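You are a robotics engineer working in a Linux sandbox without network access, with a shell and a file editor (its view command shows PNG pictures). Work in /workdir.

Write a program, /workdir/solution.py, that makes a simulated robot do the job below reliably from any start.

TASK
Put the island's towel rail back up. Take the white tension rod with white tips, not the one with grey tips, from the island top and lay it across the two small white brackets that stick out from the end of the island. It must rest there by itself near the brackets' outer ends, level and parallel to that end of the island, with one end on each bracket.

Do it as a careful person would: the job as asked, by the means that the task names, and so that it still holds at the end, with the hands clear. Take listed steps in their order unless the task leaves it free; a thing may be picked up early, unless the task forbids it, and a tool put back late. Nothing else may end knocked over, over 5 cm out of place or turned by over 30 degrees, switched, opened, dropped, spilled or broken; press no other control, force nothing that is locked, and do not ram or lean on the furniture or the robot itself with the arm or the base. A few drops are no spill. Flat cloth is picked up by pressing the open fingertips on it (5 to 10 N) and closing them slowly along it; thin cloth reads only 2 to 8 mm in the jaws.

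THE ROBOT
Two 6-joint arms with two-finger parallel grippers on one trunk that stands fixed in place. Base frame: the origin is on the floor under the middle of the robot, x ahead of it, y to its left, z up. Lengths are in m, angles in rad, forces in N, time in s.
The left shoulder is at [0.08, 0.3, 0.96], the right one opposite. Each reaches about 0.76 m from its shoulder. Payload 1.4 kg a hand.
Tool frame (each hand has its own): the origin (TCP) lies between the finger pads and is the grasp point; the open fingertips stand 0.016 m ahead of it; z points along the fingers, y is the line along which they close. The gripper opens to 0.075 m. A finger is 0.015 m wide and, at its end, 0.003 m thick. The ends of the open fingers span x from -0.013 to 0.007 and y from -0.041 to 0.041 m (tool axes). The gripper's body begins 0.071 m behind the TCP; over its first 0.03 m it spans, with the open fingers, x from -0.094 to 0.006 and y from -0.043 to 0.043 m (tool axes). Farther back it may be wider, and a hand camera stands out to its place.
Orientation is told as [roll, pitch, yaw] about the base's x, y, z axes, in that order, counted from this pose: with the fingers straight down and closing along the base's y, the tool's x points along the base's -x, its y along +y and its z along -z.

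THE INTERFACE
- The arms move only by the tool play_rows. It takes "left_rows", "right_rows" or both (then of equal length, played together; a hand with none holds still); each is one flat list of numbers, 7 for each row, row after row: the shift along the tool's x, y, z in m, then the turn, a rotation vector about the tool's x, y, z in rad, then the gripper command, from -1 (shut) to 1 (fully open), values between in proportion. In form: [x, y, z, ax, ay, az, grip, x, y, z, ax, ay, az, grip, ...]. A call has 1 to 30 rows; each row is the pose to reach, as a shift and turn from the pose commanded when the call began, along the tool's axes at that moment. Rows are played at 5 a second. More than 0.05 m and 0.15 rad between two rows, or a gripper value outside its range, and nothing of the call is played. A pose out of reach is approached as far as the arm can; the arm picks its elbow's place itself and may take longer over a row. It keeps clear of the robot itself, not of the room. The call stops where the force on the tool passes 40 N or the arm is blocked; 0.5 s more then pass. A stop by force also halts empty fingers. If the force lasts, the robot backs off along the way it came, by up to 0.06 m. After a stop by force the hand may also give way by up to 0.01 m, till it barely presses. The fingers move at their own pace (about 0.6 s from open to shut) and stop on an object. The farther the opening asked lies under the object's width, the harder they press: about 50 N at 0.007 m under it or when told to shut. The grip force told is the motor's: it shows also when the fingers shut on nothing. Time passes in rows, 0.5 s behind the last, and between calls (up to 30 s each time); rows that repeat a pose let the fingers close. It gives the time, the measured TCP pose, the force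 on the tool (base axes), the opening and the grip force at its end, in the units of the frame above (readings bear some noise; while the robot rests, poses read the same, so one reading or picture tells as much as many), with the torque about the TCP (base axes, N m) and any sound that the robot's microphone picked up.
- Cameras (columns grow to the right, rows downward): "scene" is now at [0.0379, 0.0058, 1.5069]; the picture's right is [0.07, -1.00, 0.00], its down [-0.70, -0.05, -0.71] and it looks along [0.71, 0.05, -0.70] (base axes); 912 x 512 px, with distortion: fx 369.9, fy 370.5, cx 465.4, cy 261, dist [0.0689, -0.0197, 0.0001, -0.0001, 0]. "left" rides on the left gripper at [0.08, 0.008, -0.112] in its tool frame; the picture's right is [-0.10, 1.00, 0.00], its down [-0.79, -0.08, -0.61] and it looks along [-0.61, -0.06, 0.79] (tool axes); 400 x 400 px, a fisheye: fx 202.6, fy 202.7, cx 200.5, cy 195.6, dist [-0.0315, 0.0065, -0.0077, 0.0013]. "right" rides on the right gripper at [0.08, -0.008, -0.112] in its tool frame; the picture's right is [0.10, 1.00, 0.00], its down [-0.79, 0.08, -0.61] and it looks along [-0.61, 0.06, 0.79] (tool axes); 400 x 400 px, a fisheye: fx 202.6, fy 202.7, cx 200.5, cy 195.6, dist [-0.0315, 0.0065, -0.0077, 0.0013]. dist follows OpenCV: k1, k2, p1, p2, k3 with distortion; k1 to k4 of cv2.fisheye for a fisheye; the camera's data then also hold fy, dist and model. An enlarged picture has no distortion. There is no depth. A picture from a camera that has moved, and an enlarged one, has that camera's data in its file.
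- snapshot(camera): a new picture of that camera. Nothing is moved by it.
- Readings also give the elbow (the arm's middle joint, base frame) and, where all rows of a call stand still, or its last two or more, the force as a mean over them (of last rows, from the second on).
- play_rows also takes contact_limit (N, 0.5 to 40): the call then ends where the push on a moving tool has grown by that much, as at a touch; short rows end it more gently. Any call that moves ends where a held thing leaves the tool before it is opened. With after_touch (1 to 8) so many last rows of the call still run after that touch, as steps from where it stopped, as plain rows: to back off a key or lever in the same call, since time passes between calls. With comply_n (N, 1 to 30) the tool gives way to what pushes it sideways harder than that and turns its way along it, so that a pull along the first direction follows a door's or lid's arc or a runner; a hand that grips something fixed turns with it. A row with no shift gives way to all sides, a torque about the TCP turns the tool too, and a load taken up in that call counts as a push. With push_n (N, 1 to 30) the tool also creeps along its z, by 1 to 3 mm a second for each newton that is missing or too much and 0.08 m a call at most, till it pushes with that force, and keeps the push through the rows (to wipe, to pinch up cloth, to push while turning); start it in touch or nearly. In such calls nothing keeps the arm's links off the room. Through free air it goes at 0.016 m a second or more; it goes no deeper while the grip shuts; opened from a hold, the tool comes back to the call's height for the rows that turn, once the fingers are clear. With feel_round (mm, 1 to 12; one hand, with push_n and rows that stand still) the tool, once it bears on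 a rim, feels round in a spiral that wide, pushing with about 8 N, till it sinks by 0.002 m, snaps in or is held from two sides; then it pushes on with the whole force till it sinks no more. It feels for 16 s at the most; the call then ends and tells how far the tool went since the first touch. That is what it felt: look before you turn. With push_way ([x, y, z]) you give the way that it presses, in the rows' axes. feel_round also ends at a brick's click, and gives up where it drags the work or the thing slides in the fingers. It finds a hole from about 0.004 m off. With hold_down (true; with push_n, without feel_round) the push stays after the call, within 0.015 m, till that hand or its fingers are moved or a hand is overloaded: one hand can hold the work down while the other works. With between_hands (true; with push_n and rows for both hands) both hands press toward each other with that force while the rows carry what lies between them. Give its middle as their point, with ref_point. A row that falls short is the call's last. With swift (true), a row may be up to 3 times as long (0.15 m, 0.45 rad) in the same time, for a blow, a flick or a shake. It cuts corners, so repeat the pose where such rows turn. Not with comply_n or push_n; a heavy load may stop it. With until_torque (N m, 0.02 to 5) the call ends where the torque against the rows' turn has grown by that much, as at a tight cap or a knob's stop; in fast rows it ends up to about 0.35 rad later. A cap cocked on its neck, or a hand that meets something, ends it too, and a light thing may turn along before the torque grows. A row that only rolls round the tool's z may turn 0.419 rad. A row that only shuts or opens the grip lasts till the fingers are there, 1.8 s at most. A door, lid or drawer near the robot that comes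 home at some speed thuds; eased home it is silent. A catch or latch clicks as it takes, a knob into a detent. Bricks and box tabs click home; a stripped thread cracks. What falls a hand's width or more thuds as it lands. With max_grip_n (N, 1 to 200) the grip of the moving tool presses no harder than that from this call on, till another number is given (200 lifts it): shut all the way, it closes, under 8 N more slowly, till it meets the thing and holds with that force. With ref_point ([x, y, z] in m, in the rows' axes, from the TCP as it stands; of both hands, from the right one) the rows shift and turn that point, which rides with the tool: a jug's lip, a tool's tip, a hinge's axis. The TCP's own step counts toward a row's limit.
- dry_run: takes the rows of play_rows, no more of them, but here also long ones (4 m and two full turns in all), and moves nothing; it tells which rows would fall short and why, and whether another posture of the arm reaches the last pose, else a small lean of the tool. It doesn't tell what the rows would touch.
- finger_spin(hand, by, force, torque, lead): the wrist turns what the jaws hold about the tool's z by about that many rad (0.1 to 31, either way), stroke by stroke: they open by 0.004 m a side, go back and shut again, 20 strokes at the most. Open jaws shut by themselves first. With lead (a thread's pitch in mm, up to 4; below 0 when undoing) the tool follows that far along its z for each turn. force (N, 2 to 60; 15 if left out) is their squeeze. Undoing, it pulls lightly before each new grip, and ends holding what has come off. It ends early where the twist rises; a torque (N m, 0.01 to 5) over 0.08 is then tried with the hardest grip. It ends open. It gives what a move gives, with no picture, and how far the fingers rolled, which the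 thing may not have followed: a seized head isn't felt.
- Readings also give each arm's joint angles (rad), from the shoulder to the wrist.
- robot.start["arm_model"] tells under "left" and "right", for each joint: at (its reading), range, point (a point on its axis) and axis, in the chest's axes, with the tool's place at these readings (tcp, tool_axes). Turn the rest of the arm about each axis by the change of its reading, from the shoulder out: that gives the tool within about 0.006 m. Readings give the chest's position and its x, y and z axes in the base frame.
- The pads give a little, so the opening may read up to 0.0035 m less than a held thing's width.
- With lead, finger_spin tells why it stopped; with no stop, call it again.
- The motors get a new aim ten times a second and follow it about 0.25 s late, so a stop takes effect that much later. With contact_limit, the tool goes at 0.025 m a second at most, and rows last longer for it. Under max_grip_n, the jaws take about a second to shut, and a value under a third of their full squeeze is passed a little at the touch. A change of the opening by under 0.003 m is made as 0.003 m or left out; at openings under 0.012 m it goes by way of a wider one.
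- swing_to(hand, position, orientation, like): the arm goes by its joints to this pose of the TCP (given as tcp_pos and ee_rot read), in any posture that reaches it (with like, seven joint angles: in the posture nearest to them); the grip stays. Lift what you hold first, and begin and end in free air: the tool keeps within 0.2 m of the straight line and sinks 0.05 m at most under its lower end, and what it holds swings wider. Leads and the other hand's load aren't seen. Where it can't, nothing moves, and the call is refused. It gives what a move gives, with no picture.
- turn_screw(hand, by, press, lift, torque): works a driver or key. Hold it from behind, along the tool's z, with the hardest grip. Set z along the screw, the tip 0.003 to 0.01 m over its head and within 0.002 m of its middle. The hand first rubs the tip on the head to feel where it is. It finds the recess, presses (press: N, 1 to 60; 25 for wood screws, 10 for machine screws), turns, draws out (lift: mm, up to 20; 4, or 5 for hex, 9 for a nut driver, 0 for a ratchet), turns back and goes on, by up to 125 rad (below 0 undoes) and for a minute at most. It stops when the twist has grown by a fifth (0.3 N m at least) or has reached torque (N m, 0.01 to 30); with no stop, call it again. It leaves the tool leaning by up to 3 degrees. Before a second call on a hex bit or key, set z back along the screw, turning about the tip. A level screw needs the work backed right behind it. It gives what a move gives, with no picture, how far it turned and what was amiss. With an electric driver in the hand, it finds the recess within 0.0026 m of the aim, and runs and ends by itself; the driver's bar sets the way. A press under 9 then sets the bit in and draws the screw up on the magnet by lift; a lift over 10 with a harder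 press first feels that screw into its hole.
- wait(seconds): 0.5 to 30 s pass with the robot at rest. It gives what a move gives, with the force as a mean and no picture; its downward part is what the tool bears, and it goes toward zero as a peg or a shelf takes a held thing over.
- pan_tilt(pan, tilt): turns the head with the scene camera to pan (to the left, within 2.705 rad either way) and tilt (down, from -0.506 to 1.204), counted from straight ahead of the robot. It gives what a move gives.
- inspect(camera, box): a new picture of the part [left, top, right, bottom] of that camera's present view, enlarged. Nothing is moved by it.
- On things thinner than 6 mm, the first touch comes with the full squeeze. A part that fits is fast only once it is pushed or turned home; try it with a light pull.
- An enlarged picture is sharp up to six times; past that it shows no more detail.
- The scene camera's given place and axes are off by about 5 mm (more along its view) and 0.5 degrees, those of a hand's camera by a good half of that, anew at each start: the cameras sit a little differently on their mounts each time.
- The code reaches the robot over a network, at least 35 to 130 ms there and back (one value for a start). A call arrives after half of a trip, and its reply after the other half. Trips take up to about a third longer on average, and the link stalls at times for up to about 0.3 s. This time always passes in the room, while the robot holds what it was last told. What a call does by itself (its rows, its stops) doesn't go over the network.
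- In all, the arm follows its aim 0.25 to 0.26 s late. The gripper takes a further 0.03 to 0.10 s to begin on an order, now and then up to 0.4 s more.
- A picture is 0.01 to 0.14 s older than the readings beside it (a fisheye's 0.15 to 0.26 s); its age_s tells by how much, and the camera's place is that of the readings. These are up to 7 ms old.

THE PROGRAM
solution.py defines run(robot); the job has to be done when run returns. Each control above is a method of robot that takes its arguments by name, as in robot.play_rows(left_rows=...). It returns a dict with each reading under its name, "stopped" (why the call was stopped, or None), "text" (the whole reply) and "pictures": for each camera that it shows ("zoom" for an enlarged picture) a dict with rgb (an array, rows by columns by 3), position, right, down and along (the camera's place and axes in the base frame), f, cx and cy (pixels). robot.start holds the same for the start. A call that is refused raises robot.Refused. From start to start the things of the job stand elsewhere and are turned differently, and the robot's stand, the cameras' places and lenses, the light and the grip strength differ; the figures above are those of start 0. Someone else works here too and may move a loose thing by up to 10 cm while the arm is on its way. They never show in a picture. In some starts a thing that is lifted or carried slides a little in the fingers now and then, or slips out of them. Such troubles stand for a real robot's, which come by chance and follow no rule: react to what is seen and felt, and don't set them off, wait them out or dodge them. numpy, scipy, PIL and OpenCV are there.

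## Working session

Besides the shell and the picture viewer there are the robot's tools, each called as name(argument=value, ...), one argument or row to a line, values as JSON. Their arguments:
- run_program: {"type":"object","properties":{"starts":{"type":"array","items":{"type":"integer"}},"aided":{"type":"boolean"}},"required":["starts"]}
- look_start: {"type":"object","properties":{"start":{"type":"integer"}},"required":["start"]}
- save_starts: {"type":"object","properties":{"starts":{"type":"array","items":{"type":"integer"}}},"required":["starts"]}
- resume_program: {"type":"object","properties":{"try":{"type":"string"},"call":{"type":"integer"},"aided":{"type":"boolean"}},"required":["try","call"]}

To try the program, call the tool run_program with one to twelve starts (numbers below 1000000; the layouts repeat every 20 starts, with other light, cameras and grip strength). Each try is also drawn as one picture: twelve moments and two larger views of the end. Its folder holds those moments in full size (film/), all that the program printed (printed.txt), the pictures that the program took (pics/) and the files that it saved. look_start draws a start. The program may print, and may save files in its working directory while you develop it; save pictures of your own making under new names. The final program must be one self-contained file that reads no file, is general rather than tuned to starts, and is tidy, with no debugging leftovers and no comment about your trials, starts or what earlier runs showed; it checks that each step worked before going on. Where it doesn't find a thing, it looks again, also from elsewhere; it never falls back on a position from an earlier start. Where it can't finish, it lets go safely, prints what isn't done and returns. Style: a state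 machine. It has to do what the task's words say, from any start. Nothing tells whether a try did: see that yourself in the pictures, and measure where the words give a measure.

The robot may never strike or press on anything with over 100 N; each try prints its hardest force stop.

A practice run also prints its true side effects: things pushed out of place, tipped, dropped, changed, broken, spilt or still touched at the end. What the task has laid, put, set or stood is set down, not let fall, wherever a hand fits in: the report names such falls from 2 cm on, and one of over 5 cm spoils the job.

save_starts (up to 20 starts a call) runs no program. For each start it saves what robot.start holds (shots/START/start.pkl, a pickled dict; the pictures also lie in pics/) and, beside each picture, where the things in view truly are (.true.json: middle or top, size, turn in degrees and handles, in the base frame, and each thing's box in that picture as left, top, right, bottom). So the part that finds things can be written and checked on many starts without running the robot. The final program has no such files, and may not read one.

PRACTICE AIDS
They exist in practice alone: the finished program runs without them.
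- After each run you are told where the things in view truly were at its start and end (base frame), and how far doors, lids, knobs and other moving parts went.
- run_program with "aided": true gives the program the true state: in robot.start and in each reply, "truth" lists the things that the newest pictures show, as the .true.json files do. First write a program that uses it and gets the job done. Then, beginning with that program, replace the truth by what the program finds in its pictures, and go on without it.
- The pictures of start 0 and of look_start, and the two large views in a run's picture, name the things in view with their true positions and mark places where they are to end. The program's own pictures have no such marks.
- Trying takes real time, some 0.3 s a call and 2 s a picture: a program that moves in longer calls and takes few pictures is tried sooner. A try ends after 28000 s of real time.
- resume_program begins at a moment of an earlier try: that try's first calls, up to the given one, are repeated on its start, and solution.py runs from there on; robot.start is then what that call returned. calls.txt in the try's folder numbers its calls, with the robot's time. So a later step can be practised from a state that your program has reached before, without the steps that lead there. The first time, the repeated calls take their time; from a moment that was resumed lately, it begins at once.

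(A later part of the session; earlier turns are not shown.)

```bash
cd /workdir && cat parts/d_island.py parts/e_rod.py
```

```text
def woodiness(colours):
    return (colours[..., 0] - colours[..., 2]) / (colours.sum(-1) + 30)


def level_grid(origin, heading, xs, ys):
    rot = turn_about(UP, heading)
    return np.asarray(origin, float) + xs[:, None, None] * rot[:, 0] + ys[None, :, None] * rot[:, 1]


class Island:
    def __init__(self, x, y, heading):
        self.origin, self.heading, self.rot = np.array([x, y, 0]), heading, turn_about(UP, heading)

    def point(self, local):
        return self.origin + np.asarray(local, float) @ self.rot.T

    def local(self, points):
        return (points - self.origin) @ self.rot

    def is_over_top(self, points):
        local = self.local(points)
        return (local[..., 0] > 0) & (local[..., 1] < TOP_LEFT) & (local[..., 1] > TOP_RIGHT)


def strip_mean(sums, cell, x0, x1, y0, y1):
    """For each cell of a summed-area table, the mean over a rectangle beside it (NaN if little of it is seen)."""
    rows, columns = (np.arange(n - 1) for n in sums.shape[:2])
    r0, r1 = (np.clip(rows + round(x / cell), 0, len(rows)) for x in (x0, x1))
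    c0, c1 = (np.clip(columns + round(y / cell), 0, len(columns)) for y in (y0, y1))
    band = sums[r1] - sums[r0]
    total, seen = np.moveaxis(band[:, c1] - band[:, c0], -1, 0)
    return np.where(seen > 0.3 * (x1 - x0) * (y1 - y0) / cell ** 2, total / np.maximum(seen, 1), np.nan)


def search_island(view):
    """A rough place of the island, from the end and the two sides of its wooden top, or None."""
    cell, band, depth = 0.008, 0.032, 0.28
    xs, ys = np.arange(0.1, 1.5, cell), np.arange(-1.2, 1.2, cell)
    best, island = 0.1, None
    for heading in np.radians(np.arange(-90, 91, 2.5)):
        grid = level_grid(TOP_Z * UP, heading, xs, ys)
        wood = woodiness(view.colours(view.project(grid)))
        sums = cv2.integral(np.dstack([np.nan_to_num(wood), np.isfinite(wood)]).astype(np.float64))
        borders = [((0, band, TOP_RIGHT, TOP_LEFT), (-band, 0, TOP_RIGHT, TOP_LEFT)),
                   ((0, depth, TOP_LEFT - band, TOP_LEFT), (0, depth, TOP_LEFT, TOP_LEFT + band)),
                   ((0, depth, TOP_RIGHT, TOP_RIGHT + band), (0, depth, TOP_RIGHT - band, TOP_RIGHT))]
        steps = np.nan_to_num([strip_mean(sums, cell, *inner) - strip_mean(sums, cell, *outer)
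                               for inner, outer in borders])
        score = steps.mean(0) + steps.min(0)
        if score.max() > best:
            best, island = score.max(), Island(*grid[np.unravel_index(score.argmax(), score.shape)][:2], heading)
    return island


def island_outline(params, eye):
    """Edges of the brackets (their tops first) and of the top. params: x, y, heading, the camera's mount error."""
    island = Island(*params[:3])
    eye_y = island.local(eye)[1]
    tops, lines = [], []
    for middle in (BRACKET_Y, -BRACKET_Y):
        for side in (1, -1):
            y, low = middle + side * BRACKET_HALF_WIDTH, BRACKET_UNDERSIDE_Z
            tops.append(([-0.045 + 0.04 * side, y, BRACKET_Z], [-0.045 - 0.04 * side, y, BRACKET_Z], 24, BRIGHT_EDGE))
            lines.append(([BRACKET_END, y, BRACKET_Z - 0.012], [BRACKET_END, y, low + 0.012], 10, ANY_EDGE))
            lines.append(([BRACKET_END + 0.012, y, low], [-0.04, y, low], 8,
                          ANY_EDGE if side * (eye_y - y) > 0.08 else NO_EDGE))
    for z, count, kind in ((TOP_UNDERSIDE_Z, 60, WOOD_EDGE), (TOP_Z - 0.0043, 30, BRIGHT_EDGE)):
        lines.append(([0, TOP_LEFT - 0.01, z], [0, TOP_RIGHT + 0.01, z], count, kind))
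    for y, side in ((TOP_LEFT, 1), (TOP_RIGHT, -1)):
        x0, x1, rim, seam = 0.155 + 0.145 * side, 0.155 - 0.145 * side, TOP_Z - 0.0013, TOP_SEAM - 0.002 * side
        z = TOP_UNDERSIDE_Z if side * (eye_y - y) > 0 else rim
        lines += [([x0, y, z], [x1, y, z], 30, WOOD_EDGE), ([x0, seam, rim], [x1, seam, rim], 15, BRIGHT_EDGE)]
    starts, ends, counts, kinds = zip(*tops, *lines)
    points = island.point(np.vstack([np.linspace(*line) for line in zip(starts, ends, counts)]))
    tangents = np.repeat(unit(np.subtract(ends, starts)), counts, 0) @ island.rot.T
    return (points - eye - params[6:]) @ turn(params[3:6]) + eye, tangents, np.repeat(kinds, counts, 0)


def fit_island(rough, overview, close_ups):
    """The island and the camera's mount error, or None if the brackets aren't seen where they belong."""
    prior = np.r_[rough.point([0.008, 0, 0])[:2], rough.heading, np.zeros(6)]
    sigma = [0.014, 0.014, 0.025, 0.007, 0.007, 0.007, 0.005, 0.005, 0.006]
    params = fit_outline(island_outline, [overview], prior, sigma, (6, 3, 1.5))
    params = fit_outline(island_outline, [overview, *close_ups], prior, sigma, (3, 1.5, 1), start=params, spread=0.2)
    bracket_tops = np.nan_to_num(support(island_outline, close_ups, params)[:96]).reshape(2, -1)
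    return (Island(*params[:3]), params[3:]) if bracket_tops.mean(1).min() > 0.3 else None
def rod_axis(rod):
    """A rod is (x, y, z of its middle, heading, slope); its axis points to the thin end."""
    return np.array([np.cos(rod[3]) * np.cos(rod[4]), np.sin(rod[3]) * np.cos(rod[4]), np.sin(rod[4])])


def rod_at(middle, axis):
    return np.r_[middle, np.arctan2(axis[1], axis[0]), np.arcsin(axis[2])]


def rod_points(rod, along):
    return rod[:3] + np.multiply.outer(along, rod_axis(rod))


def rod_ends(rod):
    return rod_points(rod, [-ROD_HALF, ROD_HALF])


def sample_profile():
    columns = []
    for s0, r0, s1, r1, count in ROD_PROFILE:
        t = (np.arange(count) + 0.5) / count
        columns.append([s0 + t * (s1 - s0) - ROD_HALF, r0 + t * (r1 - r0), np.full(count, (r1 - r0) / (s1 - s0))])
    return np.hstack(columns)


PROFILE_ALONG, PROFILE_RADIUS, PROFILE_SLOPE = sample_profile()


def rod_outline(rod, eye):
    """The rod's silhouette as seen from the eye: its two sides and the rims of its two ends."""
    axis = rod_axis(rod)
    eye_along = (eye - rod[:3]) @ axis
    to_eye = eye - rod[:3] - eye_along * axis
    toward = unit(to_eye)
    across = np.cross(axis, toward)
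    sine = np.clip((PROFILE_SLOPE * (eye_along - PROFILE_ALONG) + PROFILE_RADIUS) / np.linalg.norm(to_eye), -1, 1)
    points, tangents, seen = [], [], []
    for side in (1, -1):
        radial = np.outer(side * np.sqrt(1 - sine ** 2), across) + np.outer(sine, toward)
        points.append(rod_points(rod, PROFILE_ALONG) + PROFILE_RADIUS[:, None] * radial)
        tangents.append(side * (axis + PROFILE_SLOPE[:, None] * radial))
        seen.append(abs(sine) < 0.9)
    angles = np.linspace(-0.9, 0.9, 9)[:, None]
    for end in (-1, 1):
        bulge = -np.sign(end * eye_along - ROD_HALF) * toward
        points.append(rod_points(rod, end * ROD_HALF) + 0.0079 * (np.sin(angles) * across + np.cos(angles) * bulge))
        tangents.append(end * (np.sin(angles) * bulge - np.cos(angles) * across))
        seen.append(np.ones(len(angles)))
    return np.vstack(points), np.vstack(tangents), np.outer(np.hstack(seen), BRIGHT_EDGE)


def fit_rod(views, guess, sigma, blurs, hidden=nothing_hidden):
    """The rod near a guess, and how clearly it is seen. sigma: along, across, up, heading, slope."""
    frame = turn_about(UP, guess[3])

    def placed(offset):
        return guess + np.r_[frame @ offset[:3], offset[3:]]

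    rod = placed(fit_outline(lambda offset, eye: rod_outline(placed(offset), eye), views, np.zeros(5), sigma, blurs,
                             hidden))
    found = support(rod_outline, views, rod, hidden)
    return rod, np.nansum(found) / max(np.isfinite(found).sum(), 30)


def pale_lines(view, island):
    """Thin pale lines on the island's top, each as a level rod that lies somewhere along it."""
    span = np.arange(-0.62, 0.62, 0.004)
    found = []
    for heading in np.radians(np.arange(0, 180, 2.0)):
        grid = level_grid(island.point([0.3, -0.11, LYING_Z]), heading, span, span)
        wood = np.nan_to_num(woodiness(view.colours(view.project(grid))))
        ridge = np.clip(np.minimum(np.roll(wood, 4, 1), np.roll(wood, -4, 1)) - wood, 0, 0.2)
        line = cv2.blur((ridge * island.is_over_top(grid)).astype(np.float32), (1, 60))
        for _ in range(3):
            row, column = np.unravel_index(line.argmax(), line.shape)
            found.append((line[row, column], np.r_[grid[row, column], heading, 0]))
            line[:, max(column - 8, 0):column + 9] = 0
    found.sort(key=lambda item: -item[0])
    lines = []
    for strength, rod in found:
        if strength > max(0.04, 0.4 * found[0][0]) and all(
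                segment_distance(rod[:3], rod[:3], *rod_ends(other)) > 0.04 for other in lines):
            lines.append(rod)
    return lines[:4]


def locate_rod(views, guess, hidden=nothing_hidden, slide=0.05):
    """The rod at the guess's height and slope, and how clearly it is seen. It may lie up to `slide` further along."""
    rod = fit_rod(views, guess, [0.004, 0.012, 1e-4, 0.06, 1e-4], (12, 6, 3), hidden)[0]
    slid = [np.r_[rod_points(rod, shift), rod[3:]] for shift in np.arange(-slide, slide, 0.002)]
    rod = max(slid, key=lambda r: np.nansum(support(rod_outline, views, r, hidden) - 0.3))
    return fit_rod(views, rod, [0.002, 0.002, 1e-4, 0.01, 1e-4], (2, 1), hidden)


def rod_on_line(view, line):
    """The rod that best fits a line on the top, slid along it and either way round."""
    sigma, fits = [0.004, 0.005, 0.001, 0.02, 0.003], []
    for flip in (0, np.pi):
        rod = fit_rod([view], line + [0, 0, 0, flip, 0], sigma, (3, 1.5))[0]
        slid = [np.r_[rod_points(rod, shift), rod[3:]] for shift in np.arange(-0.18, 0.18, 0.003)]
        rod = max(slid, key=lambda r: np.nansum(support(rod_outline, [view], r)))
        fits.append(fit_rod([view], rod, np.multiply(sigma, 0.5), (2, 1)))
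    return max(fits, key=lambda fit: fit[1])


def tip_brightness(view, rod):
    """The caps' brightness relative to the tube's: near 1 for white tips, much less for grey ones."""
    def brightness(along):
        pixels = view.project(rod_points(rod, along))
        return np.nanmedian(view.colours(pixels[None]).sum(-1))

    cap = np.linspace(ROD_HALF - 0.012, ROD_HALF - 0.004, 7)
    return (brightness(cap) + brightness(-cap)) / 2 / brightness(np.linspace(-0.17, 0.05, 40))
```

```bash
cd /workdir && cat parts/f_plan.py parts/g_robot.py
```

```text
HOVER, LIFT, DRAG_LIFT = 0.05, 0.04, 0.015
LEANS = np.radians(np.arange(-10, 36, 5))
REST_ROLLS = np.radians([0, 8, -8, 16, -16])
ROLLS = np.radians(sorted(np.arange(-45, 45.1, 2.5), key=abs))
FIRM_ROLL = np.radians(26)
BALANCED_HOLDS = np.arange(-0.10, 0.041, 0.02)
ALL_HOLDS = np.r_[np.arange(-0.16, 0.041, 0.02), 0.11, 0.13, 0.15]
JOINT_ROOM = 0.07


def hand_pose(hold, heading, lean, roll):
    """The tool's pose with the fingertips round a level rod at the point `hold`.

    The hand leans along the rod (toward its camera if positive) and rolls about the rod.
    """
    rod_frame = turn_about(UP, heading) @ turn_about(X, roll)
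    leaning = turn_about(Y, -np.asarray(lean)) @ FINGERS_DOWN
    tips_below = -(leaning[..., 2, :] @ FINGERTIP_CORNERS.T).min(-1)
    return hold + rod_frame[..., 2] * (tips_below - 0.006)[..., None], rod_frame @ leaning


def way_out(rot):
    """The direction in which open fingers leave a level rod without touching it."""
    return unit(UP - rot[2, 1] * rot[:, 1])


def reaches(model, holds, heading, lean, roll):
    """For each candidate, whether the arm reaches all its holds with the gripper's body well above them."""
    fine = np.ones(len(lean), bool)
    for hold in holds:
        pos, rot = hand_pose(hold, heading, lean, roll)
        clearance = pos[:, 2] + (rot[:, 2] @ BODY_CORNERS.T).min(1) - hold[:, 2]
        fine &= (model.solve(pos, rot)[1] > JOINT_ROOM) & (clearance > 0.012)
    return fine


def least_roll(model, holds, heading, lean):
    """For each candidate, the smallest roll with which the arm reaches all its holds (NaN if none does)."""
    rolls = np.full(len(lean), np.nan)
    for roll in ROLLS:
        left = np.flatnonzero(np.isnan(rolls))
        if len(left):
            fine = reaches(model, [hold[left] for hold in holds], heading[left], lean[left], np.full(len(left), roll))
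            rolls[left[fine]] = roll
    return rolls


class Plan:
    """How one arm takes the rod and moves it through stages, each (x, y, z of the hold, heading, roll).

    The first stage is the pick, the last is where the rod is set down, and the route lies between them.
    A plan that ends on the brackets has a haven: a stage over the top where the rod can be laid back.
    """

    def __init__(self, arm, along, lean, facing, stages, haven=None):
        self.arm, self.along, self.lean, self.facing, self.haven = arm, along, lean, facing, haven
        self.pick, *self.route, self.rest = stages

    def pose(self, stage):
        return hand_pose(stage[:3], stage[3], self.lean, stage[4])

    def rod(self, stage):
        rod = np.r_[stage[:3], stage[3] + self.facing, 0]
        return np.r_[rod_points(rod, -self.along), rod[3:]]

    def poses(self, start, end):
        return [self.pose(stage) for stage in np.linspace(start, end, 100)]

    def route_is_free(self):
        stages = np.vstack([np.linspace(a, b, 12) for a, b in zip(self.route, self.route[1:])])
        poses = hand_pose(stages[:, :3], stages[:, 3], np.full(len(stages), self.lean), stages[:, 4])
        joints, room = self.arm.model.solve(*poses)
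        if room.min() < 0.02 or abs(np.diff(joints, axis=0)).max() > 0.6:
            return False
        for q, stage in zip(joints, stages):
            starts, ends, radii = (part[:3] for part in self.arm.model.capsules(q))
            if (segment_distance(*rod_ends(self.rod(stage)), starts, ends) < radii + 0.03).any():
                return False
        return True

    def blindness(self, eye):
        """The share of the set-down rod that the arm hides from the head camera, its caps counting most."""
        along = np.r_[np.linspace(-0.16, 0.16, 12), [-0.2, -0.19, -0.18, 0.18, 0.19, 0.2]]
        q = self.arm.model.solve(*self.pose(self.rest))[0][0]
        return self.arm.model.hides(q, eye, rod_points(self.rod(self.rest), along)).mean()


def best_plan(options, penalty=lambda plan: 0):
    """Of (cost, plan) pairs, the plan with a free route and the least cost plus penalty, or None."""
    best, least = None, np.inf
    for cost, plan in sorted(options, key=lambda option: option[0]):
        if cost > least:
            break
        cost += penalty(plan)
        if cost < least and plan.route_is_free():
            best, least = plan, cost
    return best


def plan_transfer(arms, rod, island, eye):
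    """The plan onto the brackets with the most upright, best balanced and best seen grasp, or None."""
    along, lean, facing, way, rest_roll = (a.ravel() for a in np.meshgrid(
        BALANCED_HOLDS, LEANS, [0, np.pi], [-np.pi / 2, np.pi / 2], REST_ROLLS))
    pick, pick_heading = rod_points(rod, along), rod[3] + facing
    swing = wrap(island.heading + way - rod[3])
    rest_heading = pick_heading + swing
    rest = island.point([REST_X, 0, RESTING_Z]) + along[:, None] * turn_about(UP, island.heading + way)[..., 0]
    from_top = rod[2] > TOP_Z
    lifted, above = pick + LIFT * UP, rest + (LIFT + 0.025 * from_top) * UP
    haven = rest + island.rot @ [0.035 - REST_X, 0, LYING_Z + LIFT - RESTING_Z]
    options = []
    for arm in arms:
        pick_roll = least_roll(arm.model, [pick, lifted], pick_heading, lean)
        haven_roll = least_roll(arm.model, [haven], rest_heading, lean)
        cost = ((pick_roll / 0.2) ** 2 + (haven_roll / 0.8) ** 2 + (rest_roll / 0.2) ** 2 + (lean / 0.55) ** 2
                + ((along - BALANCE_POINT) / 0.06) ** 2 + 0.2 * abs(swing))
        fine = (np.isfinite(cost) & (abs(pick_roll) < FIRM_ROLL) & (from_top | (abs(swing) < 1))
                & reaches(arm.model, [rest, above], rest_heading, lean, rest_roll))
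        for i in np.flatnonzero(fine):
            over_top = np.r_[haven[i], rest_heading[i], haven_roll[i]]
            stages = [np.r_[hold[i], pick_heading[i], pick_roll[i]] for hold in (pick, lifted)]
            stages += [over_top] if from_top else []
            stages += [np.r_[hold[i], rest_heading[i], rest_roll[i]] for hold in (above, rest)]
            options.append((cost[i], Plan(arm, along[i], lean[i], facing[i], stages, over_top)))
    return best_plan(options, lambda plan: 20 * plan.blindness(eye) ** 2)


def plan_fetch(arms, rod, island):
    """A plan that draws a far rod over the top toward the brackets, or None."""
    along, lean, facing = (a.ravel() for a in np.meshgrid(ALL_HOLDS, LEANS, [0, np.pi]))
    shift = island.point([0.09, 0, rod[2]]) - rod[:3]
    shift *= min(1, 0.12 / np.linalg.norm(shift))
    pick, heading, lift = rod_points(rod, along), rod[3] + facing, DRAG_LIFT * UP
    options = []
    for arm in arms:
        rolls = np.array([least_roll(arm.model, [hold, hold + lift], heading, lean) for hold in (pick, pick + shift)])
        cost = (rolls[0] / 0.2) ** 2 + (lean / 0.55) ** 2 + ((along - BALANCE_POINT) / 0.12) ** 2 + abs(rolls[1])
        for i in np.argsort(cost)[:min(10, np.isfinite(cost).sum())]:
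            stages = [np.r_[pick[i] + offset, heading[i], rolls[part, i]]
                      for offset, part in ((0, 0), (lift, 0), (shift + lift, 1), (shift, 1))]
            options.append((cost[i], Plan(arm, along[i], lean[i], facing[i], stages)))
    return best_plan(options)
class Head:
    """The scene camera."""

    def __init__(self, robot):
        self.robot, self.mount_error, self.wide = robot, np.zeros(6), None
        self.eye = np.array(robot.start["pictures"]["scene"]["position"])

    def turn_to(self, point):
        self.robot.pan_tilt(pan=float(np.arctan2(point[1], point[0] + 0.045)),
                            tilt=float(min(np.arctan2(self.eye[2] - point[2], np.hypot(*point[:2]) - 0.03), 1.2)))
        self.mount_error = np.zeros(6)

    def look(self):
        self.wide = View(self.robot.snapshot(camera="scene")["pictures"]["scene"], self.mount_error)
        self.eye = self.wide.position
        return self.wide

    def zoom(self, points, margin):
        """An enlarged picture of the points and a margin (m) round them."""
        pixels = self.wide.project(np.vstack([points + margin * way for way in (X, -X, Y, -Y)]))
        low, high = pixels.min(0), pixels.max(0)
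        size = self.wide.size * np.clip(max((high - low) / self.wide.size), 1 / 6, 1)
        corner = np.clip((low + high - size) / 2, 0, self.wide.size - size)
        reply = self.robot.inspect(camera="scene", box=[int(round(v)) for v in (*corner, *(corner + size))])
        return View(reply["pictures"]["zoom"], self.mount_error)

    def zoom_on_rod(self, rod, margin):
        """An enlarged picture of each half of the rod."""
        return [self.zoom(rod_points(rod, [0.02 * end, ROD_HALF * end]), margin).mask_gripper() for end in (-1, 1)]


class Stopped(Exception):
    """A move ended early."""


class Arm:
    """One arm. `aim` is its commanded pose; pos and rot are where the motors say it has got to."""

    def __init__(self, robot, name):
        self.robot, self.name = robot, name
        self.model = Kinematics(robot.start["arm_model"][name], np.array(robot.start["chest position"]))
        self.read(robot.start)
        self.aim, self.opening = (self.pos, self.rot), FULL_GAP

    def read(self, reply):
        self.pos = np.array(reply[self.name + "_tcp_pos"])
        self.rot = Rotation.from_euler("xyz", reply[self.name + "_ee_rot"]).as_matrix() @ FINGERS_DOWN
        self.joints = np.array(reply[self.name + "_joint angles"])[Kinematics.REAL]
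        self.gap = reply[self.name + "_finger_gap"]

    def holds_rod(self):
        return self.opening == 0 and 0.005 < self.gap < 0.02

    def play(self, poses, openings=None, **options):
        openings = np.broadcast_to(self.opening if openings is None else openings, len(poses))
        for first in range(0, len(poses), 30):
            (pos0, rot0), batch = self.aim, list(zip(poses, openings))[first:first + 30]
            rows = [[*(pos - pos0) @ rot0, *turn_of(rot0.T @ rot), 2 * opening / FULL_GAP - 1]
                    for (pos, rot), opening in batch]
            reply = self.robot.play_rows(**{self.name + "_rows": np.ravel(rows).tolist()}, **options)
            self.read(reply)
            self.aim, self.opening = batch[-1]
            if reply["stopped"]:
                self.aim = (self.pos, self.rot)
                raise Stopped(reply["stopped"])
            if not options and np.linalg.norm(self.pos - self.aim[0]) > 0.025:
                self.shift(self.pos - self.aim[0])
                raise Stopped("the arm doesn't follow")

    def fingers(self, *openings):
        """Sets these openings, one a row, with the arm at rest."""
        self.play([self.aim] * len(openings), openings)

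    def follow(self, poses, step):
        """Goes along closely spaced poses in rows of about `step`, then rests for a row."""
        kept = [self.aim]
        for pose, following in zip(poses, poses[1:]):
            pos, rot = kept[-1]
            if max(np.linalg.norm(following[0] - pos), np.linalg.norm(turn_of(following[1] @ rot.T)) / 4) > step:
                kept.append(pose)
        self.play(kept[1:] + poses[-1:] * 2)

    def swing(self, *postures):
        """Goes through joint postures, starting from the commanded one."""
        q0, poses = self.model.solve(*self.aim)[0][0], []
        for q1 in postures:
            count = 1 + int(abs(q1 - q0).sum() / 0.03)
            poses += [self.model.pose(q) for q in np.linspace(q0, q1, count + 1)[1:]]
            q0 = q1
        self.follow(poses, 0.033)

    def glide(self, poses, step=0.018):
        """Follows closely spaced poses, merging into them from the present aim but keeping its extra height."""
        offset, spin = self.aim[0] - poses[0][0], turn_of(self.aim[1] @ poses[0][1].T)
        self.follow([(pos + [share, share, 1] * offset, turn(share * spin) @ rot)
                     for share, (pos, rot) in zip(np.linspace(1, 0, len(poses)), poses)], step)

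    def shift(self, offset, spin=np.zeros(3), step=0.01):
        """Moves the aim by an offset and a turn (base axes)."""
        pos, rot = self.aim
        self.follow([(pos + t * offset, turn(t * spin) @ rot) for t in np.linspace(0, 1, 100)], step)

    def settle(self, pos, rot, tolerance=0.002):
        """Moves till the readings, not just the aim, are at the pose."""
        for gain in (1, 0.7, 0.7):
            offset, spin = pos - self.pos, turn_of(rot @ self.rot.T)
            if max(np.linalg.norm(offset * [1, 1, 0.5]), np.linalg.norm(spin) / 6) < tolerance:
                break
            self.shift(gain * offset, gain * spin)

    def press(self, way, force, reach):
        """Creeps along `way` till something bears the tool. False if nothing has within reach."""
        start, calls = self.pos, 0
        while (self.pos - start) @ way < reach:
            before, calls = self.pos, calls + 1
            self.play([self.aim] * 4, push_n=force, push_way=(way @ self.aim[1]).tolist())
            self.aim = (self.pos, self.aim[1])
            if calls > 1 and (self.pos - before) @ way < 0.001:
                return True
        return False

    def park(self):
        """Rises clear of the island and folds away to the robot's side."""
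        if abs(self.joints - PARK_JOINTS).max() > 0.2:
            self.shift(max(SAFE_Z - self.pos[2], 0) * UP, step=0.02)
            self.swing(np.r_[self.joints[0], PARK_JOINTS[1:]], PARK_JOINTS)

    def unpark(self, pos, rot):
        posture = self.model.solve(pos, rot)[0][0]
        self.swing(np.r_[posture[0], PARK_JOINTS[1:]], posture)

    def hides(self, eye, points):
        """Which points the arm's links hide; the gripper is masked in the picture itself."""
        return self.model.hides(self.joints, eye, points, slice(6))

    def look(self):
        return View(self.robot.inspect(camera=self.name, box=[90, 50, 310, 270])["pictures"]["zoom"]).mask_gripper()
```

```bash
cd /workdir && cat parts/h_job.py; cat dev/spy.py dev/build.sh dev/tr.sh dev/ed.py
```

```text
CLEARLY_SEEN, WHITE = 0.4, 0.8
APPROACH_GAP, STANDOFF = 0.045, 0.025
SEARCH_PANS = (0, 0.6, -0.6, 0.3, -0.3)


class State(Enum):
    CLEAR_VIEW = auto()
    FIND_ISLAND = auto()
    CHECK_BRACKETS = auto()
    FIND_ROD = auto()
    APPROACH = auto()
    GRASP = auto()
    CARRY = auto()
    ALIGN = auto()
    SET_DOWN = auto()
    LAY_ON_TOP = auto()
    RELEASE = auto()
    RECOVER = auto()
    GIVE_UP = auto()
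    DONE = auto()


class Job:
    """The state machine. Each state has the method of its name, which returns the next state."""

    def __init__(self, robot):
        self.robot, self.head = robot, Head(robot)
        self.arms = [Arm(robot, "left"), Arm(robot, "right")]
        self.arm = self.island = self.rod = self.plan = self.in_hand = None
        self.visits, self.trouble = Counter(), None

    def run(self):
        state = State.CLEAR_VIEW
        while state is not State.DONE:
            self.visits[state] += 1
            if self.visits[state] > 12:
                state = State.GIVE_UP
            try:
                state = getattr(self, state.name.lower())()
            except (Stopped, self.robot.Refused) as stop:
                state = self.fail(f"a move was cut short ({stop})", State.DONE if state is State.GIVE_UP else State.RECOVER)

    def fail(self, trouble, state):
        self.trouble = trouble
        print(f"{trouble}; next: {state.name}")
        return state

    # States

    def clear_view(self):
        for arm in self.arms:
            arm.park()
        return State.CHECK_BRACKETS if self.island else State.FIND_ISLAND

    def find_island(self):
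        head, visit = self.head, self.visits[State.FIND_ISLAND] - 1
        if visit >= len(SEARCH_PANS):
            return State.GIVE_UP
        aside = turn_about(UP, SEARCH_PANS[visit])
        head.turn_to(aside @ [0.6, 0, TOP_Z])
        rough = search_island(head.look())
        if rough is None:
            return self.fail("the island isn't in view", State.FIND_ISLAND)
        head.turn_to(turn_about(UP, SEARCH_PANS[visit] / 3) @ rough.point([0.05, 0, TOP_Z]))
        head.look()
        overview = head.zoom(rough.point([[x, y, TOP_Z] for x in (-0.12, 0.25) for y in (TOP_LEFT, TOP_RIGHT)]), 0.02)
        close_ups = [head.zoom(rough.point([[-0.11, y, 0.8], [0.02, y, TOP_Z]]), 0.02) for y in (BRACKET_Y, -BRACKET_Y)]
        found = fit_island(rough, overview, close_ups)
        if found is None:
            return self.fail("the brackets aren't seen", State.FIND_ISLAND)
        self.island, head.mount_error = found
        return State.CHECK_BRACKETS

    def check_brackets(self):
        self.head.look()
        rod = self.rod_on_brackets()
        if rod is None:
            return State.FIND_ROD
        self.robot.wait(seconds=2)
        later = self.rod_on_brackets()
        if later is None or abs(rod_ends(later) - rod_ends(rod)).max() > 0.002:
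            return self.fail("the rod isn't at rest on the brackets", State.CHECK_BRACKETS)
        if self.misplacement(later) < 1.6:
            print("The rod rests on both brackets, near their outer ends.")
            return State.DONE
        self.rod = later
        return self.fail("the rod lies on the brackets, but not in its place", State.APPROACH)

    def find_rod(self):
        for line in sorted(pale_lines(self.head.look(), self.island), key=lambda rod: np.hypot(*rod[:2])):
            view = self.head.zoom(rod_points(line, [-0.3, 0.3]), 0.02)
            rod, clearness = rod_on_line(view, line)
            if clearness > CLEARLY_SEEN and tip_brightness(view, rod) > WHITE:
                self.rod = rod
                return State.APPROACH
        return self.fail("the white-tipped rod isn't seen", State.FIND_ISLAND)

    def approach(self):
        plan = plan_transfer(self.arms, self.rod, self.island, self.head.eye)
        if plan is None and self.rod[2] > TOP_Z:
            plan = plan_fetch(self.arms, self.rod, self.island)
        if plan is None:
            return self.fail("the rod is out of reach", State.GIVE_UP)
        self.plan, self.arm = plan, plan.arm
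        pos, rot = plan.pose(plan.pick)
        self.arm.opening = APPROACH_GAP
        self.arm.unpark(pos + (HOVER + LYING_Z - self.rod[2]) * way_out(rot), rot)
        for _ in range(2):
            stage = self.pick_as_hand_sees_it()
            if stage is None:
                return self.fail("the rod is no longer where it was", State.CLEAR_VIEW)
            pos, rot = plan.pose(stage)
            self.arm.settle(pos + STANDOFF * way_out(rot), rot)
        if self.rod_has_moved(0.012):
            return self.fail("the rod is no longer where it was", State.CLEAR_VIEW)
        return State.GRASP

    def grasp(self):
        arm, on_top = self.arm, self.rod[2] > TOP_Z
        if not on_top:
            arm.settle(arm.pos - (STANDOFF + 0.008) * way_out(arm.rot), arm.rot)
        elif not arm.press(-way_out(arm.rot), 2, STANDOFF + 0.02):
            return self.fail("the fingers didn't meet the top", State.RECOVER)
        arm.fingers(0.037, 0.03, 0.024, 0.019)
        if on_top and abs(self.plan.pick[4]) > 0.1:
            arm.press(-UP, 2, 0.02)
        arm.fingers(0.015, 0.012, 0, 0, 0)
        if not arm.holds_rod():
            return self.fail("the fingers shut on no rod", State.RECOVER)
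        if self.rod_has_moved(0.025):
            return self.fail("the rod lies elsewhere in the fingers", State.RELEASE)
        self.note_in_hand(self.rod)
        return State.CARRY

    def carry(self):
        plan, arm = self.plan, self.arm
        arm.settle(arm.pos + plan.route[0][:3] - plan.pick[:3], arm.rot, 0.004)
        arm.aim = (arm.pos, arm.aim[1])
        for start, end in zip(plan.route, plan.route[1:]):
            if not arm.holds_rod():
                return self.fail("the rod has slipped out", State.RECOVER)
            arm.glide(plan.poses(start, end))
        self.clearance = 0.028
        return State.LAY_ON_TOP if plan.haven is None else State.ALIGN

    def align(self):
        goal = self.plan.rod(self.plan.rest)
        goal[2] += self.clearance
        for _ in range(3):
            self.bring_to(goal)
            if not self.arm.holds_rod():
                return self.fail("the rod has slipped out", State.RECOVER)
            if not self.look_at_held(self.held()):
                return self.fail("the held rod isn't seen", State.LAY_ON_TOP)
            if self.misplacement(self.held()) < 0.6:
                break
        return State.SET_DOWN

    def set_down(self):
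        arm = self.arm
        borne = arm.press(-UP, 3, self.held()[2] - RESTING_Z + 0.018)
        if not arm.holds_rod():
            return self.fail("the rod has slipped out", State.RECOVER)
        rod = self.held()
        if borne and abs(rod[2] - RESTING_Z) < 0.02 and self.look_at_held(np.r_[rod[:2], RESTING_Z, rod[3], 0]):
            if self.misplacement(self.held()) < 1:
                return State.RELEASE
            self.clearance = 0.014
            trouble = "the rod isn't in its place yet"
        else:
            self.clearance = 0.04
            trouble = "the brackets don't bear the rod"
        arm.shift((RESTING_Z + self.clearance - self.held()[2] + 0.004) * UP)
        return self.fail(trouble, State.ALIGN)

    def lay_on_top(self):
        plan, arm = self.plan, self.arm
        if plan.haven is not None and self.island.local(self.held()[:3])[0] < 0.03:
            arm.shift(max(plan.haven[2] - self.held()[2], 0) * UP)
            arm.glide(plan.poses(np.r_[plan.rest[:2], plan.haven[2], plan.rest[3:]], plan.haven))
        arm.press(-UP, 2, 0.08)
        return State.RELEASE

    def release(self):
        arm = self.arm
        arm.shift(0.004 * UP)
        arm.fingers(0.018, 0.026, 0.034, APPROACH_GAP, APPROACH_GAP)
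        arm.shift(0.035 * way_out(arm.rot), step=0.006)
        return State.CLEAR_VIEW

    def recover(self):
        arm = self.arm
        if arm and arm.holds_rod():
            return State.LAY_ON_TOP
        if arm and arm.pos[2] < SAFE_Z:
            arm.shift(0.035 * way_out(arm.rot))
        return State.CLEAR_VIEW

    def give_up(self):
        print(f"Not done: the rod doesn't rest in its place on the brackets, since {self.trouble}.")
        if self.arm and self.arm.holds_rod():
            self.lay_on_top()
            self.release()
        self.clear_view()
        return State.DONE

    # What the states share

    def held(self):
        """The rod in the fingers, by the arm's readings."""
        middle, axis = self.in_hand
        return rod_at(self.arm.pos + self.arm.rot @ middle, self.arm.rot @ axis)

    def look_at_held(self, guess):
        """Finds the rod in the fingers anew. One camera can't tell height and slope, so these stay as guessed."""
        rod, clearness = locate_rod(self.head.zoom_on_rod(guess, 0.035), guess, self.arm.hides)
        if clearness > CLEARLY_SEEN:
            self.note_in_hand(rod)
        return clearness > CLEARLY_SEEN

    def note_in_hand(self, rod):
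        self.in_hand = (rod[:3] - self.arm.pos) @ self.arm.rot, rod_axis(rod) @ self.arm.rot

    def bring_to(self, goal):
        rod = self.held()
        spin = turn(np.cross(rod_axis(rod), rod_axis(goal)))
        self.arm.settle(goal[:3] + spin @ (self.arm.pos - rod[:3]), spin @ self.arm.rot, 0.0015)

    def misplacement(self, rod):
        """How far the rod's ends are from their places over the brackets; 1 is just good enough."""
        ends = self.island.local(rod_ends(rod))
        return max(abs(ends[:, 0] - REST_X).max() / 0.006, abs(ends[:, 1].mean()) / 0.0045)

    def pick_as_hand_sees_it(self):
        """The plan's pick, put right sideways and in heading by the hand's camera; None if that sees no rod."""
        plan = self.plan
        rod, clearness = fit_rod([self.arm.look()], self.rod, [0.005, 0.012, 0.005, 0.06, 0.025], (10, 5, 2, 1))
        if clearness < CLEARLY_SEEN:
            return None
        sideways = self.arm.rot[:, 1]
        level = unit(sideways * [1, 1, 0])
        offset = (rod_points(rod, plan.along) - plan.pick[:3]) @ sideways / (level @ sideways)
        return plan.pick + np.r_[offset * level, rod[3] - self.rod[3], 0]

    def rod_has_moved(self, distance):
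        rod, clearness = locate_rod(self.head.zoom_on_rod(self.rod, 0.035), self.rod, self.arm.hides, 0.11)
        return clearness > CLEARLY_SEEN and np.linalg.norm(rod[:3] - self.rod[:3]) > distance

    def rod_on_brackets(self):
        island = self.island
        views = [self.head.zoom(island.point([[x, y, RESTING_Z] for x in (-0.1, 0.0) for y in (0, side * 0.22)]), 0.01)
                 for side in (1, -1)]
        fits = [locate_rod(views, np.r_[island.point([x, 0, RESTING_Z]), island.heading + way, 0])
                for x in (REST_X, REST_X + 0.035) for way in (np.pi / 2, -np.pi / 2)]
        return next((rod for rod, clearness in sorted(fits, key=lambda fit: -fit[1])
                     if clearness > CLEARLY_SEEN and island.local(rod[:3])[0] < 0), None)


def run(robot):
    Job(robot).run()
import pickle, time
np.set_printoptions(precision=4, suppress=True, linewidth=200)
LOG=open("trace.txt","w"); REC=[]
def log(*a): print(*a,file=LOG,flush=True)
class Spy:
    def __init__(s, robot): s.r=robot; s.start=robot.start; s.Refused=robot.Refused; s.last=robot.start; s.truth=robot.start.get("truth"); s.n=0; s.job=None
    def __getattr__(s, name):
        def call(**kw):
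            rep=getattr(s.r,name)(**kw); s.n+=1
            if "clock" in rep: s.last=rep
            if rep.get("truth"): s.truth=rep["truth"]
            if rep.get("stopped"): log("  [stop]", s.n, rep["stopped"])
            if name=="play_rows":
                h="left" if "left_rows" in kw else "right"; pos=np.array(rep[h+"_tcp_pos"]); rot=Rotation.from_euler("xyz",rep[h+"_ee_rot"]).as_matrix()@FINGERS_DOWN
                t=s.rod(); ax=rod_axis(t)@rot; m=(t[:3]-pos)@rot; al=-m@ax; near=m+al*ax
                extra=" ".join(rep["text"].split("head pan, tilt")[1].split("\n")[1:]).split("truth")[0][:200].strip()
                log(f"  n{s.n} t{rep['clock']} {h[0]} rows{len(kw[h+'_rows'])//7} {'push' if 'push_n' in kw else '    '} pos",pos,"F",rep[h+"_force"],"gap",rep[h+"_finger_gap"],"rod",t,"| along %.4f near"%al,near,"ax",ax,extra if 'truth' not in extra else '')
            return rep
        return call
    def rod(s):
        t=[x for x in s.truth or [] if x['name']=='white-tipped tension rod']; e=[x for x in s.truth or [] if x['name'].startswith('sprung end of the white')]
        if not t: return np.full(5,np.nan)
        c=np.array(t[0]['centre'])
        if e: a=unit(np.array(e[0]['centre'])-c)
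        else: y=np.radians(t[0]['yaw']); a=np.array([np.cos(y),np.sin(y),0])
        return rod_at(c+0.0557*a,a)
def diff(a,b):
    d=a-b; d[3]=wrap(d[3]); return d
def run(robot):
    spy=Spy(robot); job=Job(spy); g=globals()
    for st in State:
        n=st.name.lower()
        if hasattr(job,n):
            def w(f=getattr(job,n),n=n):
                log(n.upper(),"after call",spy.n); r=f()
                if n=="find_island" and job.island: log("  island",job.island.origin,job.island.heading,job.head.mount_error)
                if n=="approach" and job.plan:
                    p=job.plan; line=f"  plan {p.arm.name} brackets={p.haven is not None} along {p.along:.2f} lean {np.degrees(p.lean):.0f} rolls {np.degrees(p.pick[4]):.0f} {np.degrees(p.rest[4]):.0f} blind {p.blindness(job.head.eye):.2f}"; log(line); print(line)
                return r
            setattr(job,n,w)
    def wrapfit(name):
        f=g[name]
        def w(views,guess,*a,**k):
            r=f(views,guess,*a,**k); t=spy.rod()
            log(f"  {name} n{spy.n} q {r[1]:.2f} fit-guess",diff(r[0],guess),"fit-true",diff(r[0],t),"ends",job.island.local(rod_ends(r[0]))[:,:2].ravel())
            REC.append(dict(name=name,n=spy.n,guess=guess,fit=r[0],q=r[1],true=t,mount=job.head.mount_error,island=(*job.island.origin[:2],job.island.heading),arm=job.arm and (job.arm.name,job.arm.joints,job.arm.pos,job.arm.rot)))
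            return r
        g[name]=w
    wrapfit("locate_rod"); wrapfit("rod_on_line")
    ph=job.pick_as_hand_sees_it; fr=g["fit_rod"]
    def ph2():
        def fr2(*a,**k): r=fr(*a,**k); log("  handfit q %.2f"%r[1],r[0]-job.rod); return r
        g["fit_rod"]=fr2
        try: return ph()
        finally: g["fit_rod"]=fr
    job.pick_as_hand_sees_it=ph2
    tb=g["tip_brightness"]
    def tb2(*a): r=tb(*a); log("  tips",r); return r
    g["tip_brightness"]=tb2
    fl=job.fail
    def fl2(t,s): log("FAIL",t); return fl(t,s)
    job.fail=fl2
    try: job.run()
    finally: pickle.dump(REC,open("rec.pkl","wb"))
cd /workdir; python3 - "$@" <<'PY'
import sys,glob
fs=sorted(glob.glob('parts/[a-h]_*.py'))+sys.argv[1:]
open('solution.py','w').write('\n\n\n'.join(open(f).read().strip('\n') for f in fs)+'\n')
PY
python3 -c "import ast;ast.parse(open('/workdir/solution.py').read())"
#!/bin/bash
# tr.sh run from_call to_call [width]
python3 - "$@" <<'PY'
import sys,re
run,a,b=sys.argv[1],int(sys.argv[2]),int(sys.argv[3]); w=int(sys.argv[4]) if len(sys.argv)>4 else 170
n=0
def mm(m):
    v=[float(x) for x in m[1].replace(',',' ').split()]
    return '['+' '.join('nan' if x!=x else '%.0f'%(x*1e3) for x in v)+']'
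for l in open(f'/workdir/runs/{run}/trace.txt'):
    m=re.search(r'(?: n|after call |\[stop\] )(\d+)',l)
    if m: n=int(m[1])
    if a<=n<=b:
        l=re.sub(r'F \[(.*?)\]',lambda m:'F('+' '.join('%.0f'%float(x) for x in m[1].split(','))+')',l)
        l=re.sub(r'\[([-\d. e+na]+)\]',mm,l); l=re.sub(r' t[\d.]+ [lr] rows\d+','',l); l=re.sub(r' +',' ',l); l=re.sub(r'stops so far.*','',l)
        print(l.rstrip()[:w])
PY
def sub(f,a,b):
    f='/workdir/parts/'+f if '/' not in f else f
    s=open(f).read(); assert s.count(a)==1,(f,s.count(a),a); open(f,'w').write(s.replace(a,b))
def between(f,a,b,new):
    f='/workdir/parts/'+f if '/' not in f else f
    s=open(f).read(); i=s.index(a); j=s.index(b,i) if b else len(s); open(f,'w').write(s[:i]+new+s[j:])
```

```bash
cd /workdir && ls runs | tail -30; ls runs/011_start14; cat runs/011_start14/printed.txt | head -30; bash dev/tr.sh 011_start14 15 45 200
```

```text
006_start15
006_start16
006_start18
006_start3
006_start5
006_start6
007_start1
007_start3
008_start1
008_start3
009_start1
009_start3
010_start0
010_start10
010_start2
010_start3
010_start4
010_start5
010_start6
010_start7
010_start8
010_start9
011_start11
011_start13
011_start14
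011_start15
011_start17
011_start18
011_start5
011_start7
calls.txt
film
film.png
pics
printed.txt
rec.pkl
solution.py
trace.txt
  plan left brackets=True along 0.04 lean 35 rolls -22 0 blind 0.17
a move was cut short (the arm doesn't follow); next: RECOVER
a move was cut short (the arm doesn't follow); next: RECOVER
a move was cut short (the arm doesn't follow); next: RECOVER
a move was cut short (the arm doesn't follow); next: RECOVER
a move was cut short (the arm doesn't follow); next: RECOVER
a move was cut short (the arm doesn't follow); next: RECOVER
a move was cut short (the arm doesn't follow); next: RECOVER
a move was cut short (the arm doesn't follow); next: RECOVER
a move was cut short (the arm doesn't follow); next: RECOVER
a move was cut short (the arm doesn't follow); next: RECOVER
  plan left brackets=False along 0.11 lean -10 rolls 20 0 blind 0.61
  plan left brackets=True along 0.00 lean 30 rolls -10 0 blind 0.11
the rod isn't in its place yet; next: ALIGN
The rod rests on both brackets, near their outer ends.
 rod_on_line n16 q 0.82 fit-guess [-26 -43 -1 3136 0] fit-true [4 3 -1 -6 0] ends [329 -148 -57 -252]
 tips 0.99142176
APPROACH after call 16
 n17 pos [629 286 990] F(-7 1 -2) gap 0.045 rod [669 305 930 -2089 0] | along 0.0360 near [37 -1 54] ax [824 -17 -566]
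 handfit q 0.60 [2 -2 2 4 2]
 n19 pos [646 278 963] F(-2 1 -1) gap 0.045 rod [669 305 930 -2089 0] | along 0.0351 near [19 6 27] ax [818 -7 -574]
 handfit q 0.63 [-1 -6 6 3 2]
 locate_rod n22 q 0.67 fit-guess [-1 -3 -0 -1 0] fit-true [2 1 -1 -12 0] ends [327 -149 -60 -253]
 plan left brackets=True along 0.04 lean 35 rolls -22 0 blind 0.17
GRASP after call 22
 n23 push pos [650 275 954] F(-5 0 -0) gap 0.045 rod [669 305 930 -2089 0] | along 0.0351 near [13 7 19] ax [819 -6 -574]
 n24 push pos [652 274 950] F(-5 1 1) gap 0.045 rod [669 305 930 -2089 0] | along 0.0350 near [11 8 15] ax [816 -7 -578]
 n25 push pos [652 274 950] F(-5 2 4) gap 0.0451 rod [669 305 930 -2089 0] | along 0.0350 near [10 8 14] ax [813 -8 -582]
 n26 pos [657 274 945] F(-8 2 2) gap 0.019 rod [679 299 930 -2089 0] | along 0.0327 near [10 -1 13] ax [811 -9 -585]
 n27 push pos [657 274 944] F(4 -0 8) gap 0.0192 rod [679 299 930 -2089 0] | along 0.0326 near [9 -1 13] ax [810 -9 -586]
 n28 push pos [657 274 944] F(1 0 6) gap 0.0192 rod [679 299 930 -2089 0] | along 0.0327 near [9 -1 13] ax [810 -10 -586]
 n29 pos [661 273 943] F(-2 0 4) gap 0.0109 rod [680 300 930 -2101 0] | along 0.0324 near [8 3 10] ax [802 3 -598]
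 locate_rod n31 q 0.57 fit-guess [10 -7 -0 -12 -0] fit-true [3 1 -1 -12 0] ends [332 -162 -56 -261]
CARRY after call 31
 n32 pos [656 273 965] F(-8 2 -3) gap 0.0109 rod [675 300 950 -2106 21] | along 0.0327 near [8 3 11] ax [800 5 -601]
 n33 pos [659 273 972] F(-6 1 -2) gap 0.0109 rod [678 299 958 -2106 11] | along 0.0323 near [8 3 11] ax [803 7 -596]
 n34 pos [660 272 974] F(1 0 -0) gap 0.0109 rod [679 298 959 -2110 16] | along 0.0321 near [9 3 12] ax [799 8 -601]
 n35 pos [660 271 945] F(8 -1 1) gap 0.0109 rod [679 298 930 -2101 0] | along 0.0325 near [9 4 12] ax [809 5 -588]
 n36 pos [670 269 944] F(8 -0 6) gap 0.0112 rod [690 296 931 -2106 -5] | along 0.0332 near [8 3 10] ax [794 3 -608]
FAIL a move was cut short (the arm doesn't follow)
RECOVER after call 36
LAY_ON_TOP after call 36
 n37 push pos [669 269 944] F(7 -0 5) gap 0.0112 rod [690 296 931 -2106 -5] | along 0.0333 near [8 3 11] ax [794 1 -607]
 n38 push pos [669 269 944] F(8 -1 5) gap 0.0112 rod [690 296 931 -2106 -5] | along 0.0333 near [8 3 11] ax [793 3 -609]
RELEASE after call 38
 n39 pos [669 269 944] F(2 0 2) gap 0.0112 rod [690 296 931 -2106 -5] | along 0.0333 near [8 3 11] ax [793 4 -609]
 n40 pos [679 264 952] F(6 -0 3) gap 0.0448 rod [690 296 930 -2101 0] | along 0.0327 near [10 17 12] ax [786 -10 -618]
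 n41 pos [650 276 953] F(7 -1 -1) gap 0.045 rod [690 296 930 -2101 0] | along 0.0376 near [18 -12 25] ax [804 8 -595]
 n42 pos [648 274 951] F(7 -1 6) gap 0.045 rod [690 296 930 -2101 0] | along 0.0399 near [18 -13 24] ax [794 -1 -608]
FAIL a move was cut short (the arm doesn't follow)
RECOVER after call 42
 n43 pos [630 282 958] F(4 -0 -1) gap 0.045 rod [690 296 930 -2101 0] | along 0.0427 near [26 -29 35] ax [804 12 -595]
 n44 pos [626 281 951] F(4 -0 5) gap 0.045 rod [690 296 930 -2101 0] | along 0.0455 near [24 -34 32] ax [796 4 -606]
FAIL a move was cut short (the arm doesn't follow)
RECOVER after call 44
 n45 pos [612 288 966] F(5 -1 -1) gap 0.045 rod [690 296 930 -2101 0] | along 0.0468 near [36 -42 48] ax [802 8 -598]
CLEAR_VIEW after call 45
```

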